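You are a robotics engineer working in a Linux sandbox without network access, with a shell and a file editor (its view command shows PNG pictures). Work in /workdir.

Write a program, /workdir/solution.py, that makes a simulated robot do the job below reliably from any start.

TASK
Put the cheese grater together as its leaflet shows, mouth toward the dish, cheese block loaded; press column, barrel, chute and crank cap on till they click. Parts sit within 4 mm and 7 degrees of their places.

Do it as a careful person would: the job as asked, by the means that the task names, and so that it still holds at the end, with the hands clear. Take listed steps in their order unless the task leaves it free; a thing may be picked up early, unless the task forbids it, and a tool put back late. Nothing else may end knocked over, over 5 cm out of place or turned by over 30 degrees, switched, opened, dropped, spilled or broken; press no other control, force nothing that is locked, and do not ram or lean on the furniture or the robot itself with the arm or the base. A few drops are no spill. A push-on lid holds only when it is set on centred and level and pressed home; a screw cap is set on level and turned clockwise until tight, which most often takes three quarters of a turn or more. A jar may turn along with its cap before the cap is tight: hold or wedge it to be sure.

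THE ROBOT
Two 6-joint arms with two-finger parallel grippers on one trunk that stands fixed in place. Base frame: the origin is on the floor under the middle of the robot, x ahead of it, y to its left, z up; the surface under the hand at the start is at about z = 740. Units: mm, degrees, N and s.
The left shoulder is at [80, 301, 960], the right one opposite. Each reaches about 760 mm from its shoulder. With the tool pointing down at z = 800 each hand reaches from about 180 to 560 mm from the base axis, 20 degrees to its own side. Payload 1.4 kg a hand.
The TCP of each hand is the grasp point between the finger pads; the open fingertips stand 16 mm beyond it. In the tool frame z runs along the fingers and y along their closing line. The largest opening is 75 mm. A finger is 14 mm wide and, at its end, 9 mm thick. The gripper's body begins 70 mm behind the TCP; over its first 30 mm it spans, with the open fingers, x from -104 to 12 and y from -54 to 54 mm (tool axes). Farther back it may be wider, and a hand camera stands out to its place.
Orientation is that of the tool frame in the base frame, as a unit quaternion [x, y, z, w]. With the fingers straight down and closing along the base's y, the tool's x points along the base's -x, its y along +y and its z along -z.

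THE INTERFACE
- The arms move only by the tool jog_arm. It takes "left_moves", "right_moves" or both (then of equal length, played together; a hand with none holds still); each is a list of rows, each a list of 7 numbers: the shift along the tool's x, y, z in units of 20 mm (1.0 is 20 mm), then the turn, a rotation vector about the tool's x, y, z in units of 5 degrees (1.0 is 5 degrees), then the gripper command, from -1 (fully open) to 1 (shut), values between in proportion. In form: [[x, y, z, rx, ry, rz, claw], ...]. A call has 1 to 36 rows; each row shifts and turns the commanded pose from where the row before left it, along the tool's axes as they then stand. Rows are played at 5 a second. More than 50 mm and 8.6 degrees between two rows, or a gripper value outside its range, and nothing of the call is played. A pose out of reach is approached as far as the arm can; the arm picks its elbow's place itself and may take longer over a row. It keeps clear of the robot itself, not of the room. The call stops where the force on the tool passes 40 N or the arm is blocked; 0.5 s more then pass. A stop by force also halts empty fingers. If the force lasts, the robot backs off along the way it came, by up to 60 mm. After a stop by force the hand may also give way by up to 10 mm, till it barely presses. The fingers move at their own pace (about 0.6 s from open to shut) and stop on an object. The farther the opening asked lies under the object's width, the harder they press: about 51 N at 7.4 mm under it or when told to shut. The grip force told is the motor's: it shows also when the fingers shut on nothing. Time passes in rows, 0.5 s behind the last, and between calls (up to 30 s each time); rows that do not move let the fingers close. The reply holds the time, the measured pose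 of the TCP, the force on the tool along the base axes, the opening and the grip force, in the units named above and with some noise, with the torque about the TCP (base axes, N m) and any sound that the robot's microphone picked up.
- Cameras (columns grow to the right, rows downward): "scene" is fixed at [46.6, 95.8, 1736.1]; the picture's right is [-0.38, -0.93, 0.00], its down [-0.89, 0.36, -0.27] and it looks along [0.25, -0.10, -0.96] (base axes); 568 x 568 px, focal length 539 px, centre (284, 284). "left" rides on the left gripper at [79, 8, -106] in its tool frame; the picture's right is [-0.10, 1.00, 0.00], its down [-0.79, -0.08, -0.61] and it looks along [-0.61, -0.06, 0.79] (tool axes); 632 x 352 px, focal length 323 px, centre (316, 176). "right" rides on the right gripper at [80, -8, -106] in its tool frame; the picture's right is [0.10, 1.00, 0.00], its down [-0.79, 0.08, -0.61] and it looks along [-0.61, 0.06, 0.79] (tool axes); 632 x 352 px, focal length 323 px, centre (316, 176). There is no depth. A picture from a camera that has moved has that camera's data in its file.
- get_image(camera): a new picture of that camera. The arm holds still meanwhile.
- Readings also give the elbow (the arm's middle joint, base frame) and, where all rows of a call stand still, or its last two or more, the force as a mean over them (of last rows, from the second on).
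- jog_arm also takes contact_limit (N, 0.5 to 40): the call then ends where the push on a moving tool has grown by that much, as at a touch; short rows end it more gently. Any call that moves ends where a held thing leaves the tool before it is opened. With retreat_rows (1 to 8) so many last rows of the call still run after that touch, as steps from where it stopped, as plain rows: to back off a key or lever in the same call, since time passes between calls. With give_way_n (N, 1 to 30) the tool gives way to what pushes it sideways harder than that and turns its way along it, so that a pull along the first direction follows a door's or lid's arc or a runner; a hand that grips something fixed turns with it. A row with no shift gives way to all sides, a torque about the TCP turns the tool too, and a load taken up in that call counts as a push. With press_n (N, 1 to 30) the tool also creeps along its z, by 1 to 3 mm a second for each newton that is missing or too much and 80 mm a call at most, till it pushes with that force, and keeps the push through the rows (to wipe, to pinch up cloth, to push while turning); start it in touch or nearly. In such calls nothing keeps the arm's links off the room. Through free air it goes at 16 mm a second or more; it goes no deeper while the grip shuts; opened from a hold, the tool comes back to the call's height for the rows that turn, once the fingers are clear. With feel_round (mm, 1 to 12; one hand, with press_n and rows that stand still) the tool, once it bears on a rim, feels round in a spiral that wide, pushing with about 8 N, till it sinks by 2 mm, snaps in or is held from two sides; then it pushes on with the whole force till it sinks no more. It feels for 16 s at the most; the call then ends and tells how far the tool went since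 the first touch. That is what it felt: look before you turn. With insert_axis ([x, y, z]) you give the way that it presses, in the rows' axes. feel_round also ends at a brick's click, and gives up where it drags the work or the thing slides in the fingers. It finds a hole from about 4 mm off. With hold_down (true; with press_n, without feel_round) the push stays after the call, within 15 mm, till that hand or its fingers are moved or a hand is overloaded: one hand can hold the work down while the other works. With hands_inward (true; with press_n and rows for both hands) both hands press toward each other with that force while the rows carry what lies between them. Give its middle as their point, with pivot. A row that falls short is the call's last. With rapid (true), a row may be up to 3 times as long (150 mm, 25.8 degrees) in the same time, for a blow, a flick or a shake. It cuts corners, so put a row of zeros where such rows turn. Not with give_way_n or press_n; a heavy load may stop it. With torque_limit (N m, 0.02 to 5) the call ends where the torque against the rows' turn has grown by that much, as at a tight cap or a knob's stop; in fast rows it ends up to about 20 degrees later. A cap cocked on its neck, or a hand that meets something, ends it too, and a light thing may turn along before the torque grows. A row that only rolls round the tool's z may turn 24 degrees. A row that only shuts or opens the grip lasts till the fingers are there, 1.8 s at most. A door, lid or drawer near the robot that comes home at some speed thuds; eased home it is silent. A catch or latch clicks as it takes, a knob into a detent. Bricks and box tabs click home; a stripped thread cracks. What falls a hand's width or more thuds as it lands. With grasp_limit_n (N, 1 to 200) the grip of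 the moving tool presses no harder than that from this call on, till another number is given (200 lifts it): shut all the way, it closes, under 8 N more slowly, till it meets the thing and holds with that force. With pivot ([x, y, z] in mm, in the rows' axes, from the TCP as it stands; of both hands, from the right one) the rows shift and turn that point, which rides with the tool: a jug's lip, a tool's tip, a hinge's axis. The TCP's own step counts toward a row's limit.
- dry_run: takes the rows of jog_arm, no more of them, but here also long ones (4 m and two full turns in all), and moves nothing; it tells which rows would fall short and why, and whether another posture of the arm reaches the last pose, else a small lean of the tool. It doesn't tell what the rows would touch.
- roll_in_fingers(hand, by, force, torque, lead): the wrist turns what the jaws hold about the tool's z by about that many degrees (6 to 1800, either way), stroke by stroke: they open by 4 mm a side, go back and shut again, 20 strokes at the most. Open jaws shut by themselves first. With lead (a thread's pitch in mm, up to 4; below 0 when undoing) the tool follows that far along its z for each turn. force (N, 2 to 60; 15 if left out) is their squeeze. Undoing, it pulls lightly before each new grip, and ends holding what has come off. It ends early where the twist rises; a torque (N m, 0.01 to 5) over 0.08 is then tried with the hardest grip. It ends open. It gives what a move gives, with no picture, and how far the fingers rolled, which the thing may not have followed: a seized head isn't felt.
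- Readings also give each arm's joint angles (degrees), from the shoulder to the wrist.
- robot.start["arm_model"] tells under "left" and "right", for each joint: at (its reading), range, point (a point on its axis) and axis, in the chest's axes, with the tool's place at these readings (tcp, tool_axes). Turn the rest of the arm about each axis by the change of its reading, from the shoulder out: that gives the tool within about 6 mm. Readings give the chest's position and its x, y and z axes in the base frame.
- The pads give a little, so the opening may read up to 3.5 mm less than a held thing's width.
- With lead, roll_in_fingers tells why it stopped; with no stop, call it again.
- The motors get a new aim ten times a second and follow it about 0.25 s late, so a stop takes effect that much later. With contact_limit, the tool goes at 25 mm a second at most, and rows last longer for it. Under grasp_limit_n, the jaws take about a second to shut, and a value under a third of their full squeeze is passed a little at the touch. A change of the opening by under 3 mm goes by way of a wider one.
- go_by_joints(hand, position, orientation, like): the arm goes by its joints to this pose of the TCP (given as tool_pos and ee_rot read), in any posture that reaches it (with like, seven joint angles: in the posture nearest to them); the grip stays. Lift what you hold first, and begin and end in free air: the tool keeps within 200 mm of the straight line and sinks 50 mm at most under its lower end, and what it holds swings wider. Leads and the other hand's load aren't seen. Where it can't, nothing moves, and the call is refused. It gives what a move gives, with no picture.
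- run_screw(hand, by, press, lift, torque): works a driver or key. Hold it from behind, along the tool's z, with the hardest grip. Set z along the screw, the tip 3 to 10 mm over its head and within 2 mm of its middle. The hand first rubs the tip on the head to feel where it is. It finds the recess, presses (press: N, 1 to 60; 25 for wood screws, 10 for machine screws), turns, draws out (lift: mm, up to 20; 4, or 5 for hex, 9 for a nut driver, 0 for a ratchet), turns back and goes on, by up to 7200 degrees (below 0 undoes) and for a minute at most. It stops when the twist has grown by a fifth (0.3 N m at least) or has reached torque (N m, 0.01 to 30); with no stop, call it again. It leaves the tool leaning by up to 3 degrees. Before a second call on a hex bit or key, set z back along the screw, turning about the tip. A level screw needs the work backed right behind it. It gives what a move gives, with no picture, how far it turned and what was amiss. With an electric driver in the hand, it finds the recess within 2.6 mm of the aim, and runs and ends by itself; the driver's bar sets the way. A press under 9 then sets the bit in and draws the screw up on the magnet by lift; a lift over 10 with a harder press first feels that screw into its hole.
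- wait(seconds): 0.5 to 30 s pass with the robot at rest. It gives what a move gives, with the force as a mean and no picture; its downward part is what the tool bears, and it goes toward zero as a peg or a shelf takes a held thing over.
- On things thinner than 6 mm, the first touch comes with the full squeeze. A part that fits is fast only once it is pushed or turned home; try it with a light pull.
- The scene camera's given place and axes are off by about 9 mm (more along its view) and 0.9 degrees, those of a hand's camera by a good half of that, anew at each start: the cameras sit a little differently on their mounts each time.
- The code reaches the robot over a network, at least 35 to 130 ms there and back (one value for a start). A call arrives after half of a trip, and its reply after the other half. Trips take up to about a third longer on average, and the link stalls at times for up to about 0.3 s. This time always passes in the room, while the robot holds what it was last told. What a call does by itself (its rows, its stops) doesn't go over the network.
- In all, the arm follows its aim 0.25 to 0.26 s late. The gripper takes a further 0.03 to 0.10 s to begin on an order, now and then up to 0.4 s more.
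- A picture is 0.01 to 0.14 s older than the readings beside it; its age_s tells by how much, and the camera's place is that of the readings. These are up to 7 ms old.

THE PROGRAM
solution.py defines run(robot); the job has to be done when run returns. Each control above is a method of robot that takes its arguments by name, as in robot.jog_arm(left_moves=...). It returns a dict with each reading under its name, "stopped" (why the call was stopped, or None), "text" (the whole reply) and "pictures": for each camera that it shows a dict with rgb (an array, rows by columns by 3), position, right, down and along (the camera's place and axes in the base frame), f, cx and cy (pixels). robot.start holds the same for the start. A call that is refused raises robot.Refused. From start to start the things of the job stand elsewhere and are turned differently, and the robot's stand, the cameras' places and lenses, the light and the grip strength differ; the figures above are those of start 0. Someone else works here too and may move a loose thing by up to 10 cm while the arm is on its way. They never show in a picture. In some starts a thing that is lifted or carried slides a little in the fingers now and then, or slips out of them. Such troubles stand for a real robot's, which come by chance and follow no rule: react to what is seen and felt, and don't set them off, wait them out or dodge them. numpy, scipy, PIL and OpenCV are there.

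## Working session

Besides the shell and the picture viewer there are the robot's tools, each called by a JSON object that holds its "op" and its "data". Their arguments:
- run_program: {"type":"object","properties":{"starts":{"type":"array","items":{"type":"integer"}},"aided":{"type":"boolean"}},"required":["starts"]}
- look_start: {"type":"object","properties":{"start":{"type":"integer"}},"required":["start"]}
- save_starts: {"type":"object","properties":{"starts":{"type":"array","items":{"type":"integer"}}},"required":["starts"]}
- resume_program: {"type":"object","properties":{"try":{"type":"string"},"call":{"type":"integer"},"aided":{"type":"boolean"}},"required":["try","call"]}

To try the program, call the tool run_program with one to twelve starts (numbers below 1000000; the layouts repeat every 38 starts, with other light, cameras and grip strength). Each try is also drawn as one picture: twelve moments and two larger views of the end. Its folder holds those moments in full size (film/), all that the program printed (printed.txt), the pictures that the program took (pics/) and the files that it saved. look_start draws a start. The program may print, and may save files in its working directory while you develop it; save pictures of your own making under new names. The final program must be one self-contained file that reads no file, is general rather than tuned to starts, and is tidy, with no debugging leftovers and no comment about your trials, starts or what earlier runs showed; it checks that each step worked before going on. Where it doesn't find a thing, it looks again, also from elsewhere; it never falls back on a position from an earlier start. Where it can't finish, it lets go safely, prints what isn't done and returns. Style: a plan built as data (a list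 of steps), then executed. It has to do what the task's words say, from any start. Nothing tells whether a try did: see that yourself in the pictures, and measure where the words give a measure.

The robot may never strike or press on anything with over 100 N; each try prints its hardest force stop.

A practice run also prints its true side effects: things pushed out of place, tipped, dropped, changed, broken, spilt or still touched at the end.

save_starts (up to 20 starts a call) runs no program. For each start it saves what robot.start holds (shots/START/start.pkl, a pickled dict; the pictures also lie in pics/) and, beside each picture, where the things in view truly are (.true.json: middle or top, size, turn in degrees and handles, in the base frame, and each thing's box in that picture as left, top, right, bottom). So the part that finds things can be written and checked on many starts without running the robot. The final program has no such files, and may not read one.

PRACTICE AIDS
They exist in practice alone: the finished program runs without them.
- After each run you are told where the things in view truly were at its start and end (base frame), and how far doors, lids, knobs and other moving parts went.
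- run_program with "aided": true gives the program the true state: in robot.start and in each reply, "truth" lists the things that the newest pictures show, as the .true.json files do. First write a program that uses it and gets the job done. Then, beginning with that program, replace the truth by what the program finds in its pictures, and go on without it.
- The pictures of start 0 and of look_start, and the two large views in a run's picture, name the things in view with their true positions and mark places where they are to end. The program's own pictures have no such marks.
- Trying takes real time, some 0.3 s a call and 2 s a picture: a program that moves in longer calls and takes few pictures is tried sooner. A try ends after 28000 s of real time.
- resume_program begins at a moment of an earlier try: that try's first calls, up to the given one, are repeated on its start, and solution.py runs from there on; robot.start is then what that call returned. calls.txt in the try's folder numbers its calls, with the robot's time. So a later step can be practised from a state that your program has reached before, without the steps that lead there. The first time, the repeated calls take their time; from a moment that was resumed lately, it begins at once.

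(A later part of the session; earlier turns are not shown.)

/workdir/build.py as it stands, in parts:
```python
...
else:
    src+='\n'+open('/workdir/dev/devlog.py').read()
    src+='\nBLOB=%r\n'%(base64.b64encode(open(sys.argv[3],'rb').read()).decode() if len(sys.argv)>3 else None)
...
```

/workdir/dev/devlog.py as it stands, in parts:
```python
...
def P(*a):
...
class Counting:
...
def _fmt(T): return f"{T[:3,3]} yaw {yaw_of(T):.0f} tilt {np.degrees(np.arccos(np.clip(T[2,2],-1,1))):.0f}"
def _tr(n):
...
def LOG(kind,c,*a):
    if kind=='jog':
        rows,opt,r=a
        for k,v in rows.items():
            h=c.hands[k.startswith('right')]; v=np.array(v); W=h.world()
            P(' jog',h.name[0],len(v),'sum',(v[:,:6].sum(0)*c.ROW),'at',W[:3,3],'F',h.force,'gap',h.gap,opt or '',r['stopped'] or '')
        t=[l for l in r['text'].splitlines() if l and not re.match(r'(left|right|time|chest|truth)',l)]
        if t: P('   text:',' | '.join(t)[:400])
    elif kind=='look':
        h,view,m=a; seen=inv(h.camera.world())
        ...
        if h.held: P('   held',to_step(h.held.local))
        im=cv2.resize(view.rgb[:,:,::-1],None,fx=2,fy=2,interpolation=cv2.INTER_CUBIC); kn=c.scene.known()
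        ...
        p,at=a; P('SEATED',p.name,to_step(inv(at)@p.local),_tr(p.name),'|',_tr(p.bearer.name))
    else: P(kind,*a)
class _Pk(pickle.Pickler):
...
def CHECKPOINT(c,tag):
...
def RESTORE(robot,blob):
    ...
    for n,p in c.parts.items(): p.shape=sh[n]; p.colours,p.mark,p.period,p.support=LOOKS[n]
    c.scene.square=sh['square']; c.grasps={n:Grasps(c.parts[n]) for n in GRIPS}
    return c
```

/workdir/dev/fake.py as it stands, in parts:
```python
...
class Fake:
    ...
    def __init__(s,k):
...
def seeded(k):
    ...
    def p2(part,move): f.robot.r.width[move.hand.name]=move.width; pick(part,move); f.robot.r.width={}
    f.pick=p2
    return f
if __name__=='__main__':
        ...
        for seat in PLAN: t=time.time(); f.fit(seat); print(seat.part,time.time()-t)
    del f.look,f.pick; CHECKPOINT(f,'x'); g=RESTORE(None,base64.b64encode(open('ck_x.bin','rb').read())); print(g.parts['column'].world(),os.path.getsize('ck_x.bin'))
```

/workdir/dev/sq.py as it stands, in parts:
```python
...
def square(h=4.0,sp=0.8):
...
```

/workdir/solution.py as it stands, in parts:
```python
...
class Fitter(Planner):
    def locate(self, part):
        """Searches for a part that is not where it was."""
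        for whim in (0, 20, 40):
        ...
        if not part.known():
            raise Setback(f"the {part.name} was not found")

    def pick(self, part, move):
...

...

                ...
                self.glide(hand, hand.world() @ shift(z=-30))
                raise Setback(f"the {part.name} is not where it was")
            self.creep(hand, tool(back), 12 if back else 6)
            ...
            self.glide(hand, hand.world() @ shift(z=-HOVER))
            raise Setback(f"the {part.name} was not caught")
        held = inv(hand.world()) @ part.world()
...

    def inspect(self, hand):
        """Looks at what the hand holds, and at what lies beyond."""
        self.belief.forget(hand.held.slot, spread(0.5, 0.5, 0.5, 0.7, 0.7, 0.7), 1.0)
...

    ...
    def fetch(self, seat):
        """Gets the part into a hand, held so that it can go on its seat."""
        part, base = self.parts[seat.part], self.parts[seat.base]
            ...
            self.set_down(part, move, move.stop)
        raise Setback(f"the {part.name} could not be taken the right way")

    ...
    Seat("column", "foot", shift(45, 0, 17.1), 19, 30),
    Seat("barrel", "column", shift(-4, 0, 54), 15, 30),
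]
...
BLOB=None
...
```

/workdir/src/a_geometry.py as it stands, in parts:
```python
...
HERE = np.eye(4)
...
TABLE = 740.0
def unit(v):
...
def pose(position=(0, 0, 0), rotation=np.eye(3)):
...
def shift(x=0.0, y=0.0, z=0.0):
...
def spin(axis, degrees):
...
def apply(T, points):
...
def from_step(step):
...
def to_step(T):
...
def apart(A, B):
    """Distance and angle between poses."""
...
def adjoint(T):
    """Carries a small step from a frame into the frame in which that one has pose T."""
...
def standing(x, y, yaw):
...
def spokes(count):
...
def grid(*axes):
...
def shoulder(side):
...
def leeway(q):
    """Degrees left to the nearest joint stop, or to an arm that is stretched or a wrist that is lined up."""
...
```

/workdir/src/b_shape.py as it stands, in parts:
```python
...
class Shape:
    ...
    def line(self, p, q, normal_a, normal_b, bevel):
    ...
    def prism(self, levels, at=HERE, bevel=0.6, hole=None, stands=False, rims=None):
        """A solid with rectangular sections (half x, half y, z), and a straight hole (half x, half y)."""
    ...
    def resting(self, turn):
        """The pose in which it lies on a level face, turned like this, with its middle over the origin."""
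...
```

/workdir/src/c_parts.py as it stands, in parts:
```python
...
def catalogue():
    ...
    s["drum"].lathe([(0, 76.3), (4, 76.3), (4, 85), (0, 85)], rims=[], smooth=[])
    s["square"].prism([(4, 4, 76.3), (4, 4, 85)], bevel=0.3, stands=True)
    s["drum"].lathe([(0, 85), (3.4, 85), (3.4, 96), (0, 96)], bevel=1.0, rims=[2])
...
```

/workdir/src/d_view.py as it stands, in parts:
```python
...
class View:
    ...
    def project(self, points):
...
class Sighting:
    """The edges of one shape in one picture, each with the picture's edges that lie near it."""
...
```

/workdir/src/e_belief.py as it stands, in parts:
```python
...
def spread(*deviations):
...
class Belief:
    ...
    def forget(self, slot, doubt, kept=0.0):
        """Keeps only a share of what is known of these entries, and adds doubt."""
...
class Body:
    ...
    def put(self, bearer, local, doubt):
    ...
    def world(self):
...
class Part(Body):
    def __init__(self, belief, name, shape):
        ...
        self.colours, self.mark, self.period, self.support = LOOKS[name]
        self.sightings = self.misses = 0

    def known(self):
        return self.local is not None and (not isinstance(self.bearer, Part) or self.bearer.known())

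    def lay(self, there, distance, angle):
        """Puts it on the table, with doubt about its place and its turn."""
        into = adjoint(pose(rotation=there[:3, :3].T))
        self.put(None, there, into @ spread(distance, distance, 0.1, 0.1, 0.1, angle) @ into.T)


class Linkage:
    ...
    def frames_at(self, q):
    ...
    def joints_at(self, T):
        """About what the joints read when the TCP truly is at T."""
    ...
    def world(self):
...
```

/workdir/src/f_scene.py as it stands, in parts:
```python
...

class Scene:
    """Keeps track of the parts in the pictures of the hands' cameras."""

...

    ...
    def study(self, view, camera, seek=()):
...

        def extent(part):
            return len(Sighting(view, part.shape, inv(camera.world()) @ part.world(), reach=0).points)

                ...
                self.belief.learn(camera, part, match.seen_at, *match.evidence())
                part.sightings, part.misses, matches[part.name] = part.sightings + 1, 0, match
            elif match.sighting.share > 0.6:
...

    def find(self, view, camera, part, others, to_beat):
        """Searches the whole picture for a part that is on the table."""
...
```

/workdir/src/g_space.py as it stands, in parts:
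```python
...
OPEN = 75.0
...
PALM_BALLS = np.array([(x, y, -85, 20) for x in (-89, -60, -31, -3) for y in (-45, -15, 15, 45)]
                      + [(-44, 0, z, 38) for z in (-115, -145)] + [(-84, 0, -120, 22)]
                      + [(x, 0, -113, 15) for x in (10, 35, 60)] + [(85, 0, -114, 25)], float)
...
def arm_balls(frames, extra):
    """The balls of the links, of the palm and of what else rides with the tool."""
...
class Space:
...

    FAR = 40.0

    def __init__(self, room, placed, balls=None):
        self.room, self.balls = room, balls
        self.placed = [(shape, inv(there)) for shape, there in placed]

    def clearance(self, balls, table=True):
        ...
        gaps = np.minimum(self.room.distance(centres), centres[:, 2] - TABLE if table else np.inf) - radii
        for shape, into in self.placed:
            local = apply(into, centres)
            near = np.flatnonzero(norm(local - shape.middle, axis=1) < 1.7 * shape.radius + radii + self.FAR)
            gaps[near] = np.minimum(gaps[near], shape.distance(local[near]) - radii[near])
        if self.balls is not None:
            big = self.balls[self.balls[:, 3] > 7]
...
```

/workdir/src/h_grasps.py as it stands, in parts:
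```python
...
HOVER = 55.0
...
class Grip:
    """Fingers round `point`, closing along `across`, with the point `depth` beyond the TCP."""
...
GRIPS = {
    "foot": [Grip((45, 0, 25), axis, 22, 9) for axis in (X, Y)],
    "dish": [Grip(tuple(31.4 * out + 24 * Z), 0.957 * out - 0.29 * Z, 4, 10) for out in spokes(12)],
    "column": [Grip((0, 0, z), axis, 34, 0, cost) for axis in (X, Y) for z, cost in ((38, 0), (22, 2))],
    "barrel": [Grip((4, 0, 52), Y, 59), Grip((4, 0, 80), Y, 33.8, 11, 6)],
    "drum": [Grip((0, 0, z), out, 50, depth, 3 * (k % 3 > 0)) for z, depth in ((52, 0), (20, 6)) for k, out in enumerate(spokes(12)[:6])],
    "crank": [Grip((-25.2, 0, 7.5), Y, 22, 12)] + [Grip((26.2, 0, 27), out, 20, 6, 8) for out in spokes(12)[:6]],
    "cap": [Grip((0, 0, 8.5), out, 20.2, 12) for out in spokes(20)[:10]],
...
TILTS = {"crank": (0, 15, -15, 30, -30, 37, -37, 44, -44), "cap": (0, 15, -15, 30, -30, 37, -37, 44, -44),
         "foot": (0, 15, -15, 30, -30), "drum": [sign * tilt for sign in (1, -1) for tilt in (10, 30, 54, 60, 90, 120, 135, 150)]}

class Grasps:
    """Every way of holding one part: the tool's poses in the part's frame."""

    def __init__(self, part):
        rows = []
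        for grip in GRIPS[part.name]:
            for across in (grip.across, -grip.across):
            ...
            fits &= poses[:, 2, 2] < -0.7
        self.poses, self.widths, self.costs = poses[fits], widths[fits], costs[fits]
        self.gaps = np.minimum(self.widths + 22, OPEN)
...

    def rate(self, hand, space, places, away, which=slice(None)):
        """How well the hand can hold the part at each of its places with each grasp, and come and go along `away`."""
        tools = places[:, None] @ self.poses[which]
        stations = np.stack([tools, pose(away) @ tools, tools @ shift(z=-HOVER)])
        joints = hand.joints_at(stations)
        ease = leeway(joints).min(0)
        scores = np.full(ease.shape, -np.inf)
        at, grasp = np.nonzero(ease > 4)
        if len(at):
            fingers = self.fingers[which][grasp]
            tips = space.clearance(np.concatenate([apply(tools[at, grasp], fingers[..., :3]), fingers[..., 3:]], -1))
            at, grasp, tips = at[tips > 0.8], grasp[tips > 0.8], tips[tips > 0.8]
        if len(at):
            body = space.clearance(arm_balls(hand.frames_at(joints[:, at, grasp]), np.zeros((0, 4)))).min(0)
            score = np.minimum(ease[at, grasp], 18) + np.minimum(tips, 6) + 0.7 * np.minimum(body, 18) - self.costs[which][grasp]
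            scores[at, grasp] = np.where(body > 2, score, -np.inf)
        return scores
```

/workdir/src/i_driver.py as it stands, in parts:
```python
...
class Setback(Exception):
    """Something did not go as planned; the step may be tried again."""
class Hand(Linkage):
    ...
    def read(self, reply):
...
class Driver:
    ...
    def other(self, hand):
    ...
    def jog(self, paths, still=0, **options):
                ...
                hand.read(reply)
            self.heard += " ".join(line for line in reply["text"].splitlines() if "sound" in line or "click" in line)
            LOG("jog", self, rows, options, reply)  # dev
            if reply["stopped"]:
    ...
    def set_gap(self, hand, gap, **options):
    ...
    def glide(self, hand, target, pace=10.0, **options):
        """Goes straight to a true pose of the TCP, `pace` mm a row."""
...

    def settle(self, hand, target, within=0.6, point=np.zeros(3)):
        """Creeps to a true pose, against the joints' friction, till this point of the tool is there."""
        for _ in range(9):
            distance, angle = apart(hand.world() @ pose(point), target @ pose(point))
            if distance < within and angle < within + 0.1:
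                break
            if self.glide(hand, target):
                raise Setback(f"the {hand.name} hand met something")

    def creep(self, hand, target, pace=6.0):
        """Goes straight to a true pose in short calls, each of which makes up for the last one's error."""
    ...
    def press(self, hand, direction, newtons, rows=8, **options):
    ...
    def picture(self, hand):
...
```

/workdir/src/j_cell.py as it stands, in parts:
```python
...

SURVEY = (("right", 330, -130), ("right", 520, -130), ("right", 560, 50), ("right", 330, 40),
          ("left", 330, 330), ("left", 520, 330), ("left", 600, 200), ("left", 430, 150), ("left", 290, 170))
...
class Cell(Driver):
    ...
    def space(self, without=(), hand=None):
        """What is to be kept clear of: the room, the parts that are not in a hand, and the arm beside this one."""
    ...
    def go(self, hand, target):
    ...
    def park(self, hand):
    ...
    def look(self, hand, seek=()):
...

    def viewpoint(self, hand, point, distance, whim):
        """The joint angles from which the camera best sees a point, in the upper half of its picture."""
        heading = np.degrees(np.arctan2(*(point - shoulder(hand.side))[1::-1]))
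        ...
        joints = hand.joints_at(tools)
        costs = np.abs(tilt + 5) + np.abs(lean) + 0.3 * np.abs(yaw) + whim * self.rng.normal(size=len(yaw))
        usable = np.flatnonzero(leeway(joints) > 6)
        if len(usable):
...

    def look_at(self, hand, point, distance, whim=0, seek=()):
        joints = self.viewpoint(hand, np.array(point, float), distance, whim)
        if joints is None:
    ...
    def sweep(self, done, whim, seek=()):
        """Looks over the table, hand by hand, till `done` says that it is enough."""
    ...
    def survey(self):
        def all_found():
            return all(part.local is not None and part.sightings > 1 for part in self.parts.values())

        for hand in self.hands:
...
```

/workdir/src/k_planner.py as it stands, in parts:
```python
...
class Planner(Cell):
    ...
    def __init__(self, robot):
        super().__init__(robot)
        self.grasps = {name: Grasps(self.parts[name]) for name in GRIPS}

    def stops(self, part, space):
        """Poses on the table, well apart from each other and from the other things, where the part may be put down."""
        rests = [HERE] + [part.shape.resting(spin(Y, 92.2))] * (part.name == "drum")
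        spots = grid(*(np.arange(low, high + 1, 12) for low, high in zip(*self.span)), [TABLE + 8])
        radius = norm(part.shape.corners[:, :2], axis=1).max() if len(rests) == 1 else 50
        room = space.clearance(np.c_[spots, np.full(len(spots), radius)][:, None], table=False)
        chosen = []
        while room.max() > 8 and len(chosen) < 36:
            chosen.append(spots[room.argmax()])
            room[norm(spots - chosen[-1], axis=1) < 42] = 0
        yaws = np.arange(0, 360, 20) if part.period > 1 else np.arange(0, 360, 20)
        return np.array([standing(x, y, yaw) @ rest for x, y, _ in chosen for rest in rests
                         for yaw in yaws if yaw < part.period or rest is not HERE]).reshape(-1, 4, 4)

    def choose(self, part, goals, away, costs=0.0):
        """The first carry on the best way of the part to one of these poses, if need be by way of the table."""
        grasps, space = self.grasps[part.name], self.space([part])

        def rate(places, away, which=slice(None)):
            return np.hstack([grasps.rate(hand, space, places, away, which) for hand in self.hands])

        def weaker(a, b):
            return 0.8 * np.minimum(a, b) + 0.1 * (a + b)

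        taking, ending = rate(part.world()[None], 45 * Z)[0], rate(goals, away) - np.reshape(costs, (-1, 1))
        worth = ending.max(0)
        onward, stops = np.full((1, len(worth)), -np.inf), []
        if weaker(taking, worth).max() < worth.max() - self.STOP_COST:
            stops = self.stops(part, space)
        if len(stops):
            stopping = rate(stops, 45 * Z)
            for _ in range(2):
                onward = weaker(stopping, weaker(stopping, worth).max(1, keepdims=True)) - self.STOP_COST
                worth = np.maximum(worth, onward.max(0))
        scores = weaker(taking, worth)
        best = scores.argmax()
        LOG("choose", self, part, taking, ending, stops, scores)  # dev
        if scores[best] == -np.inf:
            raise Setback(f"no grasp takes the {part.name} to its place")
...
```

View /workdir/view/a.png

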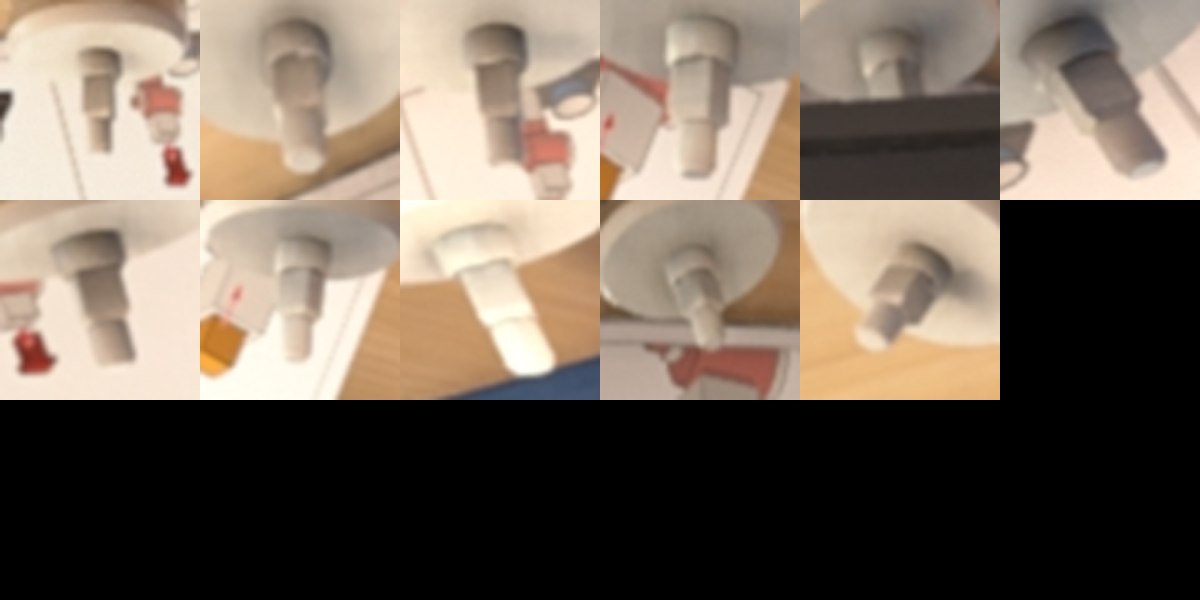

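```bash
cd /workdir; python - <<'E'
def sub(f,a,b):
    s=open(f).read(); assert a in s,(f,a); open(f,'w').write(s.replace(a,b))
sub('src/c_parts.py','''    s["square"].prism(''','''    s["square"].SPACING = 0.8
    s["square"].prism(''')
sub('src/i_driver.py','''    def settle(self, hand, target, within=0.6, point=np.zeros(3)):
        """Creeps to a true pose, against the joints' friction, till this point of the tool is there."""
        for _ in range(9):
            distance, angle = apart(hand.world() @ pose(point), target @ pose(point))
            if distance < within and angle < within + 0.1:
                break
            if self.glide(hand, target):
                raise Setback(f"the {hand.name} hand met something")
''','''    def settle(self, hand, target, within, way, point=np.zeros(3)):
        """Nudges the hand against the joints' friction till this point of the tool is in line with a true pose."""
        for tries in range(12):
            miss = apply(target, point) - apply(hand.world(), point)
            worst = max(norm(np.cross(miss, way)), 0.5 * abs(miss @ way), 0.7 * apart(hand.world(), target)[1])
            if worst < within * (1 + 0.05 * tries):
                break
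            if self.glide(hand, hand.world() @ from_step(0.65 * to_step(inv(hand.world()) @ target))):
                raise Setback(f"the {hand.name} hand met something")
''')
sub('src/i_driver.py','''            self.heard += " ".join(line for line in reply["text"].splitlines() if "sound" in line or "click" in line)
''','''            self.heard += " ".join(line for line in reply["text"].splitlines() if line.startswith("heard"))
''')
sub('src/j_cell.py','''    def viewpoint(self, hand, point, distance, whim):
        """The joint angles from which the camera best sees a point, in the upper half of its picture."""''','''    def viewpoint(self, hand, point, distance, whim, side):
        """The joint angles from which the camera best sees a point from this side, in the upper half of its picture."""''')
sub('src/j_cell.py','''        costs = np.abs(tilt + 5) + np.abs(lean) + 0.3 * np.abs(yaw) + whim * self.rng.normal(size=len(yaw))
''','''        askew = np.abs(tilt + 5) + np.abs(lean)
        if side is not None:
            askew = 0.2 * askew + 90 * norm(unit((tools @ hand.camera.local)[:, :3, 3] - point) - unit(side), axis=1)
        costs = askew + 0.3 * np.abs(yaw) + whim * self.rng.normal(size=len(yaw))
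''')
sub('src/j_cell.py','''whim=0, seek=()):
        joints = self.viewpoint(hand, np.array(point, float), distance, whim)''','''whim=0, seek=(), side=None):
        joints = self.viewpoint(hand, np.array(point, float), distance, whim, side)''')
sub('src/j_cell.py','''            return all(part.local is not None and part.sightings > 1 for part in self.parts.values())
''','''            return all(part.known() and part.sightings > 1 for part in self.parts.values() if part.name != "hopper")
''')
sub('src/j_cell.py','SURVEY = (("right", 330, -130),','SURVEY = (("right", 350, -200),')
sub('src/f_scene.py','''    def find(self''','''    def square_scores(self, view, camera):
        """How well a picture bears out the edges of the drum's square, at each of ROLLS."""
        seen = inv(camera.world())
        others = [(part.shape, seen @ part.world()) for part in self.known()]
        nudges = np.c_[grid((-0.4, 0, 0.4), (-0.4, 0, 0.4)), np.zeros(9)]
        scores = np.zeros(len(ROLLS))
        for k, seen_at in enumerate(seen @ self.parts["drum"].world() @ spin(Z, ROLLS)):
            sighting = Sighting(view, self.square, seen_at, others, reach=0)
            if len(sighting.points) < 15:
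                return 0 * scores
            strength = view.strength(view.project(apply(seen_at, sighting.points) + nudges[:, None]), sighting.normals)
            scores[k] = (strength / (strength + 0.04)).mean(1).max()
        return scores - np.median(scores)

    def find(self''')
sub('src/f_scene.py','''class Scene:''','''ROLLS = np.arange(-45, 45, 2.0)


class Scene:''')
sub('src/h_grasps.py','''    "drum": [Grip((0, 0, z), out, 50, depth, 3 * (k % 3 > 0)) for z, depth in ((52, 0), (20, 6)) for k, out in enumerate(spokes(12)[:6])],
''','''    "drum": [Grip((0, 0, z), out, width, depth, 3 * (k % 3 > 0)) for k, out in enumerate(spokes(12)[:6])
             for z, width, depth in ((52, 50, 0), (5, 54.4, 8))],
    "flange": [Grip((0, 0, -9), Y, 47, 9)],
''')
sub('src/h_grasps.py','''"drum": [sign * tilt for sign in (1, -1) for tilt in (10, 30, 54, 60, 90, 120, 135, 150)]}''','''"drum": np.outer((1, -1), (10, 30, 54, 60, 90, 105, 120, 135, 150)).ravel()}''')
sub('src/h_grasps.py','''    def __init__(self, part):
        rows = []
        for grip in GRIPS[part.name]:''','''    def __init__(self, name, shape):
        rows = []
        for grip in GRIPS[name]:''')
s=open('src/h_grasps.py').read().replace('part.name','name').replace('part.shape','shape'); open('src/h_grasps.py','w').write(s)
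sub('src/k_planner.py','Grasps(self.parts[name]) for','Grasps(name, self.parts.get(name, self.parts["drum"]).shape) for')
sub('dev/devlog.py','Grasps(c.parts[n]) for','Grasps(n,c.parts.get(n,c.parts["drum"]).shape) for')
sub('src/k_planner.py','''        yaws = np.arange(0, 360, 20) if part.period > 1 else np.arange(0, 360, 20)
        return np.array([standing(x, y, yaw) @ rest for x, y, _ in chosen for rest in rests
                         for yaw in yaws if yaw < part.period or rest is not HERE]).reshape(-1, 4, 4)
''','''        return np.array([standing(x, y, yaw) @ rest for x, y, _ in chosen for rest in rests for yaw in range(0, 360, 20)])
''')
sub('src/k_planner.py','''        rests = [HERE] + [part.shape.resting(spin(Y, 92.2))] * (part.name == "drum")
''','''        rests = [HERE] + [part.shape.resting(spin(Y, 92.2) @ spin(Z, roll)) for roll in (0, 90) if part.name == "drum"]
''')
sub('src/k_planner.py','''        if weaker(taking, worth).max() < worth.max() - self.STOP_COST:''','''        if weaker(taking, worth).max() < worth.max() - self.STOP_COST - 3:''')
sub('src/e_belief.py','''        self.sightings = self.misses = 0

''','''        self.sightings = self.misses = 0

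    def roll(self, degrees):
        """Turns the frame of a round part about its axis."""
        self.local = self.local @ spin(Z, degrees)
        into = adjoint(spin(Z, -degrees))
        self.belief.cov[self.slot] = into @ self.belief.cov[self.slot]
        self.belief.cov[:, self.slot] = self.belief.cov[:, self.slot] @ into.T

''')
E
cat > src/l_skills.py <<'E'
# ---------------------------------------------------------------- handling the parts

class Handler(Planner):
    def locate(self, part):
        """Searches for a part that is not where it was."""
        for whim in (0, 20, 40):
            self.sweep(part.known, whim)
        if not part.known():
            raise Setback(f"the {part.name} was not found")

    def read_square(self):
        """Looks at the drum's shaft from close by, and turns the drum's frame to the flats of its square."""
        drum, scores = self.parts["drum"], []
        there = drum.world()
        point, axis = apply(there, 82 * Z), there[:3, 2]
        across = unit(np.cross(axis, Z + 0.3 * X))
        sides = [axis + spoke for spoke in spokes(3)] if axis[2] > 0.7 else [axis + 1.3 * Z + k * across for k in (-0.8, 0.8, 0)]
        hands = [hand for hand in self.hands if not hand.held and self.viewpoint(hand, point, 170, 0, sides[0]) is not None]
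        for hand in sorted(hands, key=lambda hand: norm(point - shoulder(hand.side))):
            self.park(self.other(hand))
            self.set_gap(hand, OPEN)
            for side in sides:
                if "drum" in self.look_at(hand, point, 170, side=side):
                    scores.append(self.scene.square_scores(self.view, hand.camera))
                    LOG("square", self, ROLLS[scores[-1].argmax()], scores[-1].max())  # dev
            if np.sum(scores, 0).max() > 0.3:
                break
        if not scores or not drum.known():
            raise Setback("the drum's shaft was not seen")
        drum.roll(ROLLS[np.sum(scores, 0).argmax()])
        drum.roll(90 * np.argmin((drum.world() @ spin(Z, (0, 90, 180, 270)))[:, 2, 0]))
        LOG("rolled", self, drum)  # dev

    def pick(self, part, move):
        hand, planned = move.hand, part.world()

        def tool(back):
            return part.world() @ move.grasp @ shift(z=-back)

        self.park(self.other(hand))
        self.set_gap(hand, move.gap)
        self.go(hand, tool(HOVER))
        for back, seek in ((24, [part.name] * (part.name != "drum")), (0, [])):
            if part.name not in self.look(hand, seek) or np.any(np.array(apart(planned, part.world())) > 12):
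                self.glide(hand, hand.world() @ shift(z=-30))
                raise Setback(f"the {part.name} is not where it was")
            self.creep(hand, tool(back), 16 if back else 7)
            self.settle(hand, tool(back), 2.0 if back else 1.1, tool(0)[:3, 2])
        self.set_gap(hand, 0, grasp_limit_n=SQUEEZE.get(part.name, 200))
        if not -5 < hand.gap - move.width < 3:
            self.set_gap(hand, move.gap)
            self.glide(hand, hand.world() @ shift(z=-HOVER))
            raise Setback(f"the {part.name} was not caught")
        held = inv(hand.world()) @ part.world()
        hand.held = part
        part.put(hand, shift(y=-(held @ move.grasp)[1, 3]) @ held, spread(1, 1, 1, 1.5, 1.5, 1.5))
        self.glide(hand, pose(45 * Z) @ hand.world())
        self.inspect(hand)

    def inspect(self, hand):
        """Looks at what the hand holds, and at what lies beyond."""
        self.belief.forget(hand.held.slot, spread(0.5, 0.5, 0.5, 0.7, 0.7, 0.7), 1.0)
        return self.look(hand)

    def release(self, move):
        hand = move.hand
        self.set_gap(hand, min(move.gap, move.width + 16))
        hand.held = None

    def withdraw(self, hand):
        self.creep(hand, hand.world() @ shift(z=-HOVER), 19)

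    def set_down(self, part, move, there):
        hand = move.hand

        def tool(height):
            return pose(height * Z) @ there @ inv(part.local)

        self.go(hand, tool(45))
        self.inspect(hand)
        self.creep(hand, tool(5), 14)
        self.settle(hand, tool(4), 1.2, Z)
        self.press(hand, -Z, 3, rows=5)
        self.release(move)
        part.lay(there, 3, 3)
        self.withdraw(hand)
        self.look(hand, [part.name] * (part.name != "drum"))


class Fitter(Handler):
    def fetch(self, seat):
        """Gets the part into a hand, held so that it can go on its seat."""
        part, base = self.parts[seat.part], self.parts[seat.base]
        for _ in range(4):
            for needed in (base, part):
                self.locate(needed)
            if "drum" in (seat.part, seat.base) and seat.part != "cap" and not (seat.base == "drum" and _):
                self.read_square()
            goals = base.world() @ seat.variants() @ shift(z=-seat.way * seat.left)
            move = self.choose(part, goals, -seat.way * goals[0, :3, 2] * (seat.depth - seat.left + 25), seat.costs())
            self.pick(part, move)
            if move.stop is None:
                return move
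            self.set_down(part, move, move.stop)
        raise Setback(f"the {part.name} could not be taken the right way")

    def push(self, hand, way, newtons, short, least=-3):
        """Presses on till the part has clicked, gets no farther, or is `least` mm short of its seat."""
        for _ in range(10):
            before = short()
            self.press(hand, way, newtons)
            LOG("push", self, newtons, short())  # dev
            if "snap" in self.heard or short() > before - 1 or short() < least:
                break

    def fit(self, seat):
        move = self.fetch(seat)
        hand, part, base = move.hand, self.parts[seat.part], self.parts[seat.base]
        at = seat.variants()[move.goal]
        way = seat.way * (base.world() @ at)[:3, 2]

        def tool(short):
            return base.world() @ at @ shift(z=-seat.way * short) @ inv(part.local)

        def short():
            return -seat.way * (inv(base.world() @ at) @ part.world())[2, 3]

        self.go(hand, tool(seat.depth + 25))
        self.inspect(hand)
        self.heard = ""
        for _ in range(3):
            self.creep(hand, tool(seat.depth + 8), 9)
            self.inspect(hand)
            self.creep(hand, tool(seat.depth + 2.5))
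            self.settle(hand, tool(seat.depth + 2.5), 0.6, way, apply(part.local, seat.tip))
            self.push(hand, way, 4, short, seat.left)
            LOG("press", self, hand, 4, inv(base.world() @ at) @ part.world())  # dev
            if short() > seat.depth - 3:
                self.press(hand, way, 8, rows=5, feel_round=3)
                LOG("press", self, hand, "feel", inv(base.world() @ at) @ part.world())  # dev
            if short() < seat.depth - 3:
                break
        for newtons in (8, 13, 20, 28):
            if newtons <= seat.push and "snap" not in self.heard:
                self.push(hand, way, newtons, short, seat.left or -9)
                LOG("press", self, hand, newtons, inv(base.world() @ at) @ part.world())  # dev
        self.look(hand)
        self.release(move)
        part.put(base, inv(base.world()) @ part.world(), spread(1, 1, 3, 1.5, 1.5, 3))
        self.withdraw(hand)
        self.look(hand)
        LOG("seated", self, part, at)  # dev

    def back_drum(self, hands):
        """Sets two fingertips against the drum's flange and pushes it home."""
        drum, barrel, grasps = self.parts["drum"], self.parts["barrel"], self.grasps["flange"]
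        axis = barrel.world()[:3, 0]
        there = pose(drum.world()[:3, 3], (barrel.world() @ spin(Y, 90))[:3, :3])
        scores = np.array([grasps.rate(hand, self.space(hand=hand), there[None], -20 * axis)[0] for hand in hands])
        LOG("backing", self, scores.max(1))  # dev
        side, k = np.unravel_index(scores.argmax(), scores.shape)
        hand, target = hands[side], there @ grasps.poses[k]
        self.set_gap(hand, 47)
        self.go(hand, pose(-20 * axis) @ target)
        self.look(hand)
        target = pose(drum.world()[:3, 3], (barrel.world() @ spin(Y, 90))[:3, :3]) @ grasps.poses[k]
        self.creep(hand, target, 8)
        self.settle(hand, target, 0.9, axis)
        self.push(hand, axis, 4, lambda: (barrel.world()[:3, 3] - hand.world()[:3, 3]) @ axis)
        return hand
E
cat > src/z_main.py <<'E'
# ---------------------------------------------------------------- the job

@dataclass
class Seat:
    """Where a part goes on its base, and how."""
    part: str
    base: str
    at: np.ndarray
    period: float
    depth: float
    push: float
    way: int = -1
    left: float = 0
    tip: tuple = (0, 0, 0)
    play: tuple = (0,)

    def variants(self):
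        return self.at @ spin(Z, grid(np.arange(0, 360, self.period), self.play).sum(1))

    def costs(self):
        return 0.6 * np.abs(grid(np.arange(0, 360, self.period), self.play)[:, 1])


SQUEEZE = {"cheese": 15, "dish": 20}
PLAN = [
    Seat("dish", "foot", shift(-35.5, 0, 13.1), 30, 5, 4),
    Seat("column", "foot", shift(45, 0, 17.6), 90, 19, 28),
    Seat("barrel", "column", shift(-4, 0, 54), 360, 15, 28),
    Seat("drum", "barrel", shift(-41.7, 0, 48) @ spin(Y, 90), 90, 60, 8, 1, 10, (0, 0, 68), (0, 5, -5, 12, -12, 25, -25)),
    Seat("crank", "drum", shift(25.2, 0, 76.3), 360, 20, 4, tip=(-25.2, 0, 0)),
    Seat("cap", "drum", shift(z=87), 30, 9, 13),
    Seat("chute", "barrel", shift(4, 0, 76), 180, 10, 28),
    Seat("cheese", "chute", shift(z=22), 180, 21, 4),
    Seat("pusher", "chute", shift(z=33), 180, 10, 4),
]


def run(robot):
    fitter = Fitter(robot)
    fitter.survey()
    for seat in PLAN:
        fitter.fit(seat)
E
python - <<'E'
def sub(f,a,b):
    s=open(f).read(); assert a in s,(f,a); open(f,'w').write(s.replace(a,b))
sub('src/z_main.py','Seat("barrel", "column", shift(-4, 0, 54)','Seat("barrel", "foot", shift(41, 0, 71.6)')
sub('dev/devlog.py',"    else: P(kind,*a)","    elif kind=='rolled': P('ROLLED',_fmt(a[0].world()),'x',a[0].world()[:3,0]*57.3,_tr('drum'))\n    else: P(kind,*a)")
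sub('dev/fake.py',"    f.pick=p2\n","    f.pick=p2; f.view=None; f.scene.square_scores=lambda *a:1.0*(np.abs(ROLLS-1)<.5)\n    def press(hand,way,n,**k): f.glide(hand,pose(way*(2 if n<5 else 0))@hand.world())\n    f.press=press\n")
sub('dev/fake.py',"del f.look,f.pick;","del f.look,f.pick,f.press,f.scene.square_scores;")
E
cat > dev/main.py <<'E'
def run(robot):
    robot=Counting(robot)
    try:
        f=RESTORE(robot,BLOB)
        for seat in PLAN[2:]:
            if seat.part=='cap': continue
            CHECKPOINT(f,seat.part); f.fit(seat)
            if seat.part=='drum':
                CHECKPOINT(f,'back'); h=f.back_drum(f.hands); f.belief.forget(f.parts['drum'].slot,spread(1,1,6,1,1,1),1.0); f.withdraw(h); f.look(h); LOG('seated',f,f.parts['drum'],seat.at)
        CHECKPOINT(f,'end')
    except Exception: P(traceback.format_exc()); print(traceback.format_exc()[-600:])
E
python build.py dev dev/main.py runs/009_start0/ck_end.bin; export OMP_NUM_THREADS=1 OPENBLAS_NUM_THREADS=1; timeout 500 python dev/fake.py;  grep 'CHOOSE' /tmp/fk/log.txt; tail -2 runs/009_start0/calls.txt | cut -c1-200
```

```text
1684 lines
sweep 0.5263621807098389
dish 0.7462382316589355
column 0.5722906589508057
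barrel 0.31612539291381836
drum 116.64397501945496
[21 0s] CHOOSE dish [391. 176. 740.] yaw 102 tilt 0  take 37 end 37 direct 37 stops 0 score 37
[44 0s] CHOOSE column [254. 239. 740.] yaw 165 tilt 0  take 37 end 37 direct 37 stops 0 score 37
[76 0s] CHOOSE barrel [518. 299. 740.] yaw -96 tilt 0  take 37 end 37 direct 36 stops 0 score 36
[110 0s] CHOOSE drum [517.  74. 740.] yaw -110 tilt 0  take 37 end 37 direct -inf stops 1674 score 24
[133 0s] CHOOSE drum [458. 181. 740.] yaw -179 tilt 0  take 37 end 37 direct -inf stops 1674 score 29
[157 0s] CHOOSE drum [398.  150.5 767.6] yaw 96 tilt 92  take 37 end 37 direct 37 stops 0 score 37
[190 0s] CHOOSE crank [414.  -1. 740.] yaw 148 tilt 0  take 34 end -inf direct -inf stops 0 score -inf
182 220.7 s jog_arm
183 220.7 s get_imageTraceback (most recent call last):
  File "/workdir/dev/fake.py", line 40, in <module>
    for seat in PLAN: t=time.time(); f.fit(seat); print(seat.part,time.time()-t)
                                     ~~~~~^^^^^^
  File "/workdir/solution.py", line 1501, in fit
    move = self.fetch(seat)
  File "/workdir/solution.py", line 1484, in fetch
    move = self.choose(part, goals, -seat.way * goals[0, :3, 2] * (seat.depth - seat.left + 25), seat.costs())
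  File "/workdir/solution.py", line 1375, in choose
    raise Setback(f"no grasp takes the {part.name} to its place")
solution.Setback: no grasp takes the crank to its place
```

```bash
cd /workdir; export OMP_NUM_THREADS=1 OPENBLAS_NUM_THREADS=1; cat > dev/prof.py <<'E'
from fake import *
import cProfile,pstats
f=seeded(0); P_=f.parts
for seat in PLAN[:3]: P_[seat.part].put(P_[seat.base],seat.at,spread(1,1,1,1,1,1))
seat=PLAN[3]; goals=P_['barrel'].world()@seat.variants()@shift(z=-10); print({n:len(g.poses) for n,g in f.grasps.items()})
cProfile.run("f.choose(P_['drum'],goals,-goals[0,:3,2]*75,seat.costs())",'/tmp/p.out'); pstats.Stats('/tmp/p.out').sort_stats('tottime').print_stats(9)
E
cd dev; python prof.py | cut -c1-150 | grep -v '^$'
```

```text
{'foot': 20, 'dish': 120, 'column': 192, 'barrel': 68, 'drum': 396, 'flange': 22, 'crank': 126, 'cap': 180, 'chute': 96, 'cheese': 192, 'pusher': 96}
Mon Dec 21 11:25:36 2026    /tmp/p.out
         104432 function calls (104423 primitive calls) in 58.600 seconds
   Ordered by: internal time
   List reduced from 200 to 9 due to restriction <9>
   ncalls  tottime  percall  cumtime  percall filename:lineno(function)
      781   16.713    0.021   16.713    0.021 {method 'reduce' of 'numpy.ufunc' objects}
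      430   10.888    0.025   10.891    0.025 /workdir/solution.py:47(apply)
       13    5.240    0.403   44.161    3.397 /workdir/solution.py:966(clearance)
       13    3.733    0.287    7.827    0.602 /workdir/solution.py:950(distance)
        6    3.345    0.557   58.444    9.741 /workdir/solution.py:1074(rate)
      130    2.515    0.019   11.054    0.085 /workdir/solution.py:231(distance)
        6    2.326    0.388    5.707    0.951 /workdir/solution.py:119(joints_for)
```

```bash
cd /workdir; export OMP_NUM_THREADS=1 OPENBLAS_NUM_THREADS=1; python - <<'E'
def sub(f,a,b):
    s=open(f).read(); assert a in s,(f,a); open(f,'w').write(s.replace(a,b))
sub('src/h_grasps.py','''    "drum": [Grip((0, 0, z), out, width, depth, 3 * (k % 3 > 0)) for k, out in enumerate(spokes(12)[:6])
             for z, width, depth in ((52, 50, 0), (5, 54.4, 8))],
''','''    "drum": [Grip((0, 0, z), axis, width, depth) for axis in (X, Y) for z, width, depth in ((52, 50, 0), (5, 54.4, 8))],
''')
sub('src/h_grasps.py','''        stations = np.stack([tools, pose(away) @ tools, tools @ shift(z=-HOVER)])
        joints = hand.joints_at(stations)
        ease = leeway(joints).min(0)
        scores = np.full(ease.shape, -np.inf)
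        at, grasp = np.nonzero(ease > 4)
        if len(at):
            fingers = self.fingers[which][grasp]
            tips = space.clearance(np.concatenate([apply(tools[at, grasp], fingers[..., :3]), fingers[..., 3:]], -1))
            at, grasp, tips = at[tips > 0.8], grasp[tips > 0.8], tips[tips > 0.8]
        if len(at):
            body = space.clearance(arm_balls(hand.frames_at(joints[:, at, grasp]), np.zeros((0, 4)))).min(0)
            score = np.minimum(ease[at, grasp], 18) + np.minimum(tips, 6) + 0.7 * np.minimum(body, 18) - self.costs[which][grasp]
            scores[at, grasp] = np.where(body > 2, score, -np.inf)
        return scores
''','''        scores = np.full(tools.shape[:2], -np.inf)
        at, grasp = np.nonzero((apply(tools, PALM_BALLS[:, :3])[..., 2] > TABLE + PALM_BALLS[:, 3]).all(-1))
        if len(at):
            tools = tools[at, grasp]
            joints = hand.joints_at(np.stack([tools, pose(away) @ tools, tools @ shift(z=-HOVER)]))
            ease = leeway(joints).min(0)
            at, grasp, tools, joints, ease = at[ease > 4], grasp[ease > 4], tools[ease > 4], joints[:, ease > 4], ease[ease > 4]
        if len(at):
            fingers = self.fingers[grasp]
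            tips = space.clearance(np.concatenate([apply(tools, fingers[..., :3]), fingers[..., 3:]], -1))
            body = space.clearance(arm_balls(hand.frames_at(joints), np.zeros((0, 4)))).min(0)
            score = np.minimum(ease, 18) + np.minimum(tips, 6) + 0.7 * np.minimum(body, 18) - self.costs[grasp]
            scores[at, grasp] = np.where((tips > 0.8) & (body > 2), score, -np.inf)
        return scores
''')
sub('src/h_grasps.py','away, which=slice(None)):','away):')
sub('src/h_grasps.py','self.poses[which]','self.poses')
sub('src/g_space.py','''            local = apply(into, centres)
            near = np.flatnonzero(norm(local - shape.middle, axis=1) < 1.7 * shape.radius + radii + self.FAR)
            gaps[near] = np.minimum(gaps[near], shape.distance(local[near]) - radii[near])
''','''            near = np.flatnonzero(cdist([middle], centres)[0] < 1.4 * shape.radius + radii + self.FAR)
            gaps[near] = np.minimum(gaps[near], shape.distance(apply(into, centres[near])) - radii[near])
''')
sub('src/g_space.py','for shape, into in self.placed:','for shape, into, middle in self.placed:')
sub('src/g_space.py','[(shape, inv(there)) for','[(shape, inv(there), apply(there, shape.middle)) for')
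sub('src/g_space.py','FAR = 40.0','FAR = 30.0')
s=open('src/k_planner.py').read()
a=s.index('    def stops('); 
s=s[:a]+'''    def stops(self, part, space):
        """Sets of poses at spots on the table that are well apart from each other and from the other things."""
        turns = spin(Z, np.arange(0, 360, 20))
        rests, radius = turns[:5] if part.period == 1 else turns, norm(part.shape.corners[:, :2], axis=1).max()
        if part.name == "drum":
            rests, radius = np.vstack([rests, *(turns @ part.shape.resting(spin(Y, 92.2) @ spin(Z, roll)) for roll in (0, 90))]), 50
        spots = grid(*(np.arange(low, high + 1, 12) for low, high in zip(*self.span)), [TABLE + 8])
        room = space.clearance(np.c_[spots, np.full(len(spots), radius)][:, None], table=False)
        room -= 0.01 * norm(spots[:, :2] - (400, 60), axis=1)
        while room.max() > 6:
            spot = spots[room.argmax()]
            room[norm(spots - spot, axis=1) < 42] = 0
            yield standing(*spot[:2], 0) @ rests

    def choose(self, part, goals, away, costs=0.0):
        """The first carry on the best way of the part to one of these poses, if need be by way of the table."""
        grasps, space = self.grasps[part.name], self.space([part])

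        def rate(places, away):
            return np.hstack([grasps.rate(hand, space, places, away) for hand in self.hands])

        def weaker(a, b):
            return 0.8 * np.minimum(a, b) + 0.1 * (a + b)

        taking, ending = rate(part.world()[None], 45 * Z)[0], rate(goals, away) - np.reshape(costs, (-1, 1))
        enough = weaker(taking.max(), ending.max()) - self.STOP_COST - 2
        scores = weaker(taking, ending.max(0))
        stops, stopping = [HERE], np.full((1, len(scores)), -np.inf)
        onward = stopping
        for places in self.stops(part, space):
            if scores.max() >= enough - len(stops) / 300:
                break
            stops, stopping, worth = [*stops, *places], np.vstack([stopping, rate(places, 45 * Z)]), ending.max(0)
            for _ in range(2):
                onward = weaker(stopping, weaker(stopping, worth).max(1, keepdims=True)) - self.STOP_COST
                worth = np.maximum(worth, onward.max(0))
            scores = weaker(taking, worth)
'''+s[s.index('        best = scores.argmax()'):]
open('src/k_planner.py','w').write(s)
sub('dev/fake.py',"f.fit(seat); print(","f.fit(seat); f.parts[seat.part].put(f.parts[seat.base],seat.at,spread(1,1,1,1,1,1)); print(")
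E
python build.py dev dev/main.py runs/009_start0/ck_end.bin;  timeout 500 python dev/fake.py;  grep 'CHOOSE' /tmp/fk/log.txt
```

```text
1686 lines
sweep 0.4300813674926758
dish 0.4702432155609131
column 0.4059572219848633
barrel 0.23656392097473145
drum 5.232327222824097
crank 1.6619250774383545
cap 0.7759640216827393
chute 0.2925224304199219
cheese 0.38361406326293945
pusher 0.23584675788879395
[[  0.    1.    0.  272. ]
 [ -1.    0.    0.   56. ]
 [  0.    0.    1.  757.6]
 [  0.    0.    0.    1. ]] 4211
[21 0s] CHOOSE dish [391. 176. 740.] yaw 102 tilt 0  take 37 end 37 direct 37 stops 1 score 37
[44 0s] CHOOSE column [254. 239. 740.] yaw 165 tilt 0  take 37 end 37 direct 37 stops 1 score 37
[76 0s] CHOOSE barrel [518. 299. 740.] yaw -96 tilt 0  take 37 end 37 direct 36 stops 1 score 36
[110 0s] CHOOSE drum [517.  74. 740.] yaw -110 tilt 0  take 37 end 37 direct -inf stops 1231 score 24
[134 0s] CHOOSE drum [446.  85. 740.] yaw 1 tilt 0  take 37 end 37 direct -inf stops 124 score 28
[157 0s] CHOOSE drum [422.   91.5 767.6] yaw -144 tilt 92  take 37 end 37 direct 35 stops 1 score 35
[189 0s] CHOOSE crank [414.  -1. 740.] yaw 148 tilt 0  take 34 end 35 direct -inf stops 19 score 27
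[209 0s] CHOOSE crank [398.  61. 740.] yaw 120 tilt 0  take 34 end 35 direct 33 stops 1 score 33
[237 0s] CHOOSE cap [410. 351. 740.] yaw 65 tilt 0  take 34 end 35 direct -inf stops 6 score 27
[257 0s] CHOOSE cap [398.  61. 740.] yaw 0 tilt 0  take 35 end 35 direct 34 stops 1 score 34
[284 0s] CHOOSE chute [293. -88. 740.] yaw 164 tilt 0  take 34 end 37 direct 30 stops 1 score 31
[314 0s] CHOOSE cheese [ 311. -155.  740.] yaw 77 tilt 0  take 37 end 33 direct 33 stops 1 score 33
[342 0s] CHOOSE pusher [ 517. -130.  740.] yaw 15 tilt 0  take 37 end 37 direct 37 stops 1 score 37
```

{"op": "resume_program", "data": {"try": "009_start0", "call": 183, "aided": true}}

```text
start 0: the program ran to its end; ended at 375 s after 118 calls; force stops 0; side effects: none; picture: runs/012_start0/film.png
truly, at the start (base frame, mm): grater foot middle [272.0, 101.0, 758.0], turned -90.0 degrees; cheese dish middle [391.0, 176.0, 757.0], turned 102.0 degrees; grater drum middle [517.0, 74.0, 788.0], turned -111.0 degrees; grater crank middle [414.0, -1.0, 759.0], turned 148.0 degrees; cheese block middle [311.0, -155.0, 758.0], turned 77.0 degrees; cheese pusher middle [517.0, -130.0, 771.0], turned 15.0 degrees; grater column middle [254.0, 239.0, 774.0], turned 165.0 degrees; grater barrel middle [518.0, 299.0, 783.0], turned -96.0 degrees; crank cap middle [410.0, 351.0, 747.0], turned 65.0 degrees; feed chute middle [293.0, -88.0, 761.0], turned 164.0 degrees; cast iron pot middle [335.0, -485.0, 778.0], turned -90.0 degrees; mill hopper middle [365.0, -280.0, 770.0], turned 0.0 degrees; cross bar middle [530.0, -460.0, 751.0], turned -180.0 degrees; sieve disc middle [300.0, -665.0, 751.0], turned 90.0 degrees; mill paddle middle [435.0, -670.0, 786.0], turned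 120.0 degrees; mill crank middle [535.0, -641.0, 760.0], turned -90.0 degrees
truly, at the end (base frame, mm): grater foot middle [272.0, 101.0, 758.0], turned -90.0 degrees; cheese dish middle [272.0, 136.0, 770.0], turned 75.0 degrees; grater drum middle [487.0, 286.0, 788.0], turned 88.0 degrees; grater crank middle [414.0, -1.0, 759.0], turned 148.0 degrees; cheese block middle [311.0, -155.0, 758.0], turned 77.0 degrees; cheese pusher middle [517.0, -130.0, 771.0], turned 15.0 degrees; grater column middle [272.0, 56.0, 793.0], turned 0.0 degrees; grater barrel middle [272.0, 60.0, 856.0], turned -90.0 degrees; crank cap middle [410.0, 351.0, 747.0], turned 65.0 degrees; feed chute middle [293.0, -88.0, 761.0], turned 164.0 degrees; mill hopper middle [365.0, -280.0, 770.0], turned 0.0 degrees; cheese grater leaflet middle [714.0, -17.0, 873.0], turned -90.0 degrees; cast iron pot middle [335.0, -485.0, 778.0], turned -90.0 degrees
~~^^^^^^
  File "solution.py", line 1503, in fit
    move = self.fetch(seat)
  File "solution.py", line 1490, in fetch
    self.set_down(part, move, move.stop)
    ~~~~~~~~~~~~~^^^^^^^^^^^^^^^^^^^^^^^
  File "solution.py", line 1472, in set_down
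    self.withdraw(hand)
    ~~~~~~~~~~~~~^^^^^^
  File "solution.py", line 1457, in withdraw
    self.creep(hand, hand.world() @ shift(z=-HOVER), 19)
    ~~~~~~~~~~^^^^^^^^^^^^^^^^^^^^^^^^^^^^^^^^^^^^^^^^^^
  File "solution.py", line 1194, in creep
    raise Setback(f"the {hand.name} hand met something")
<run_path>.Setback: the left hand met something
```

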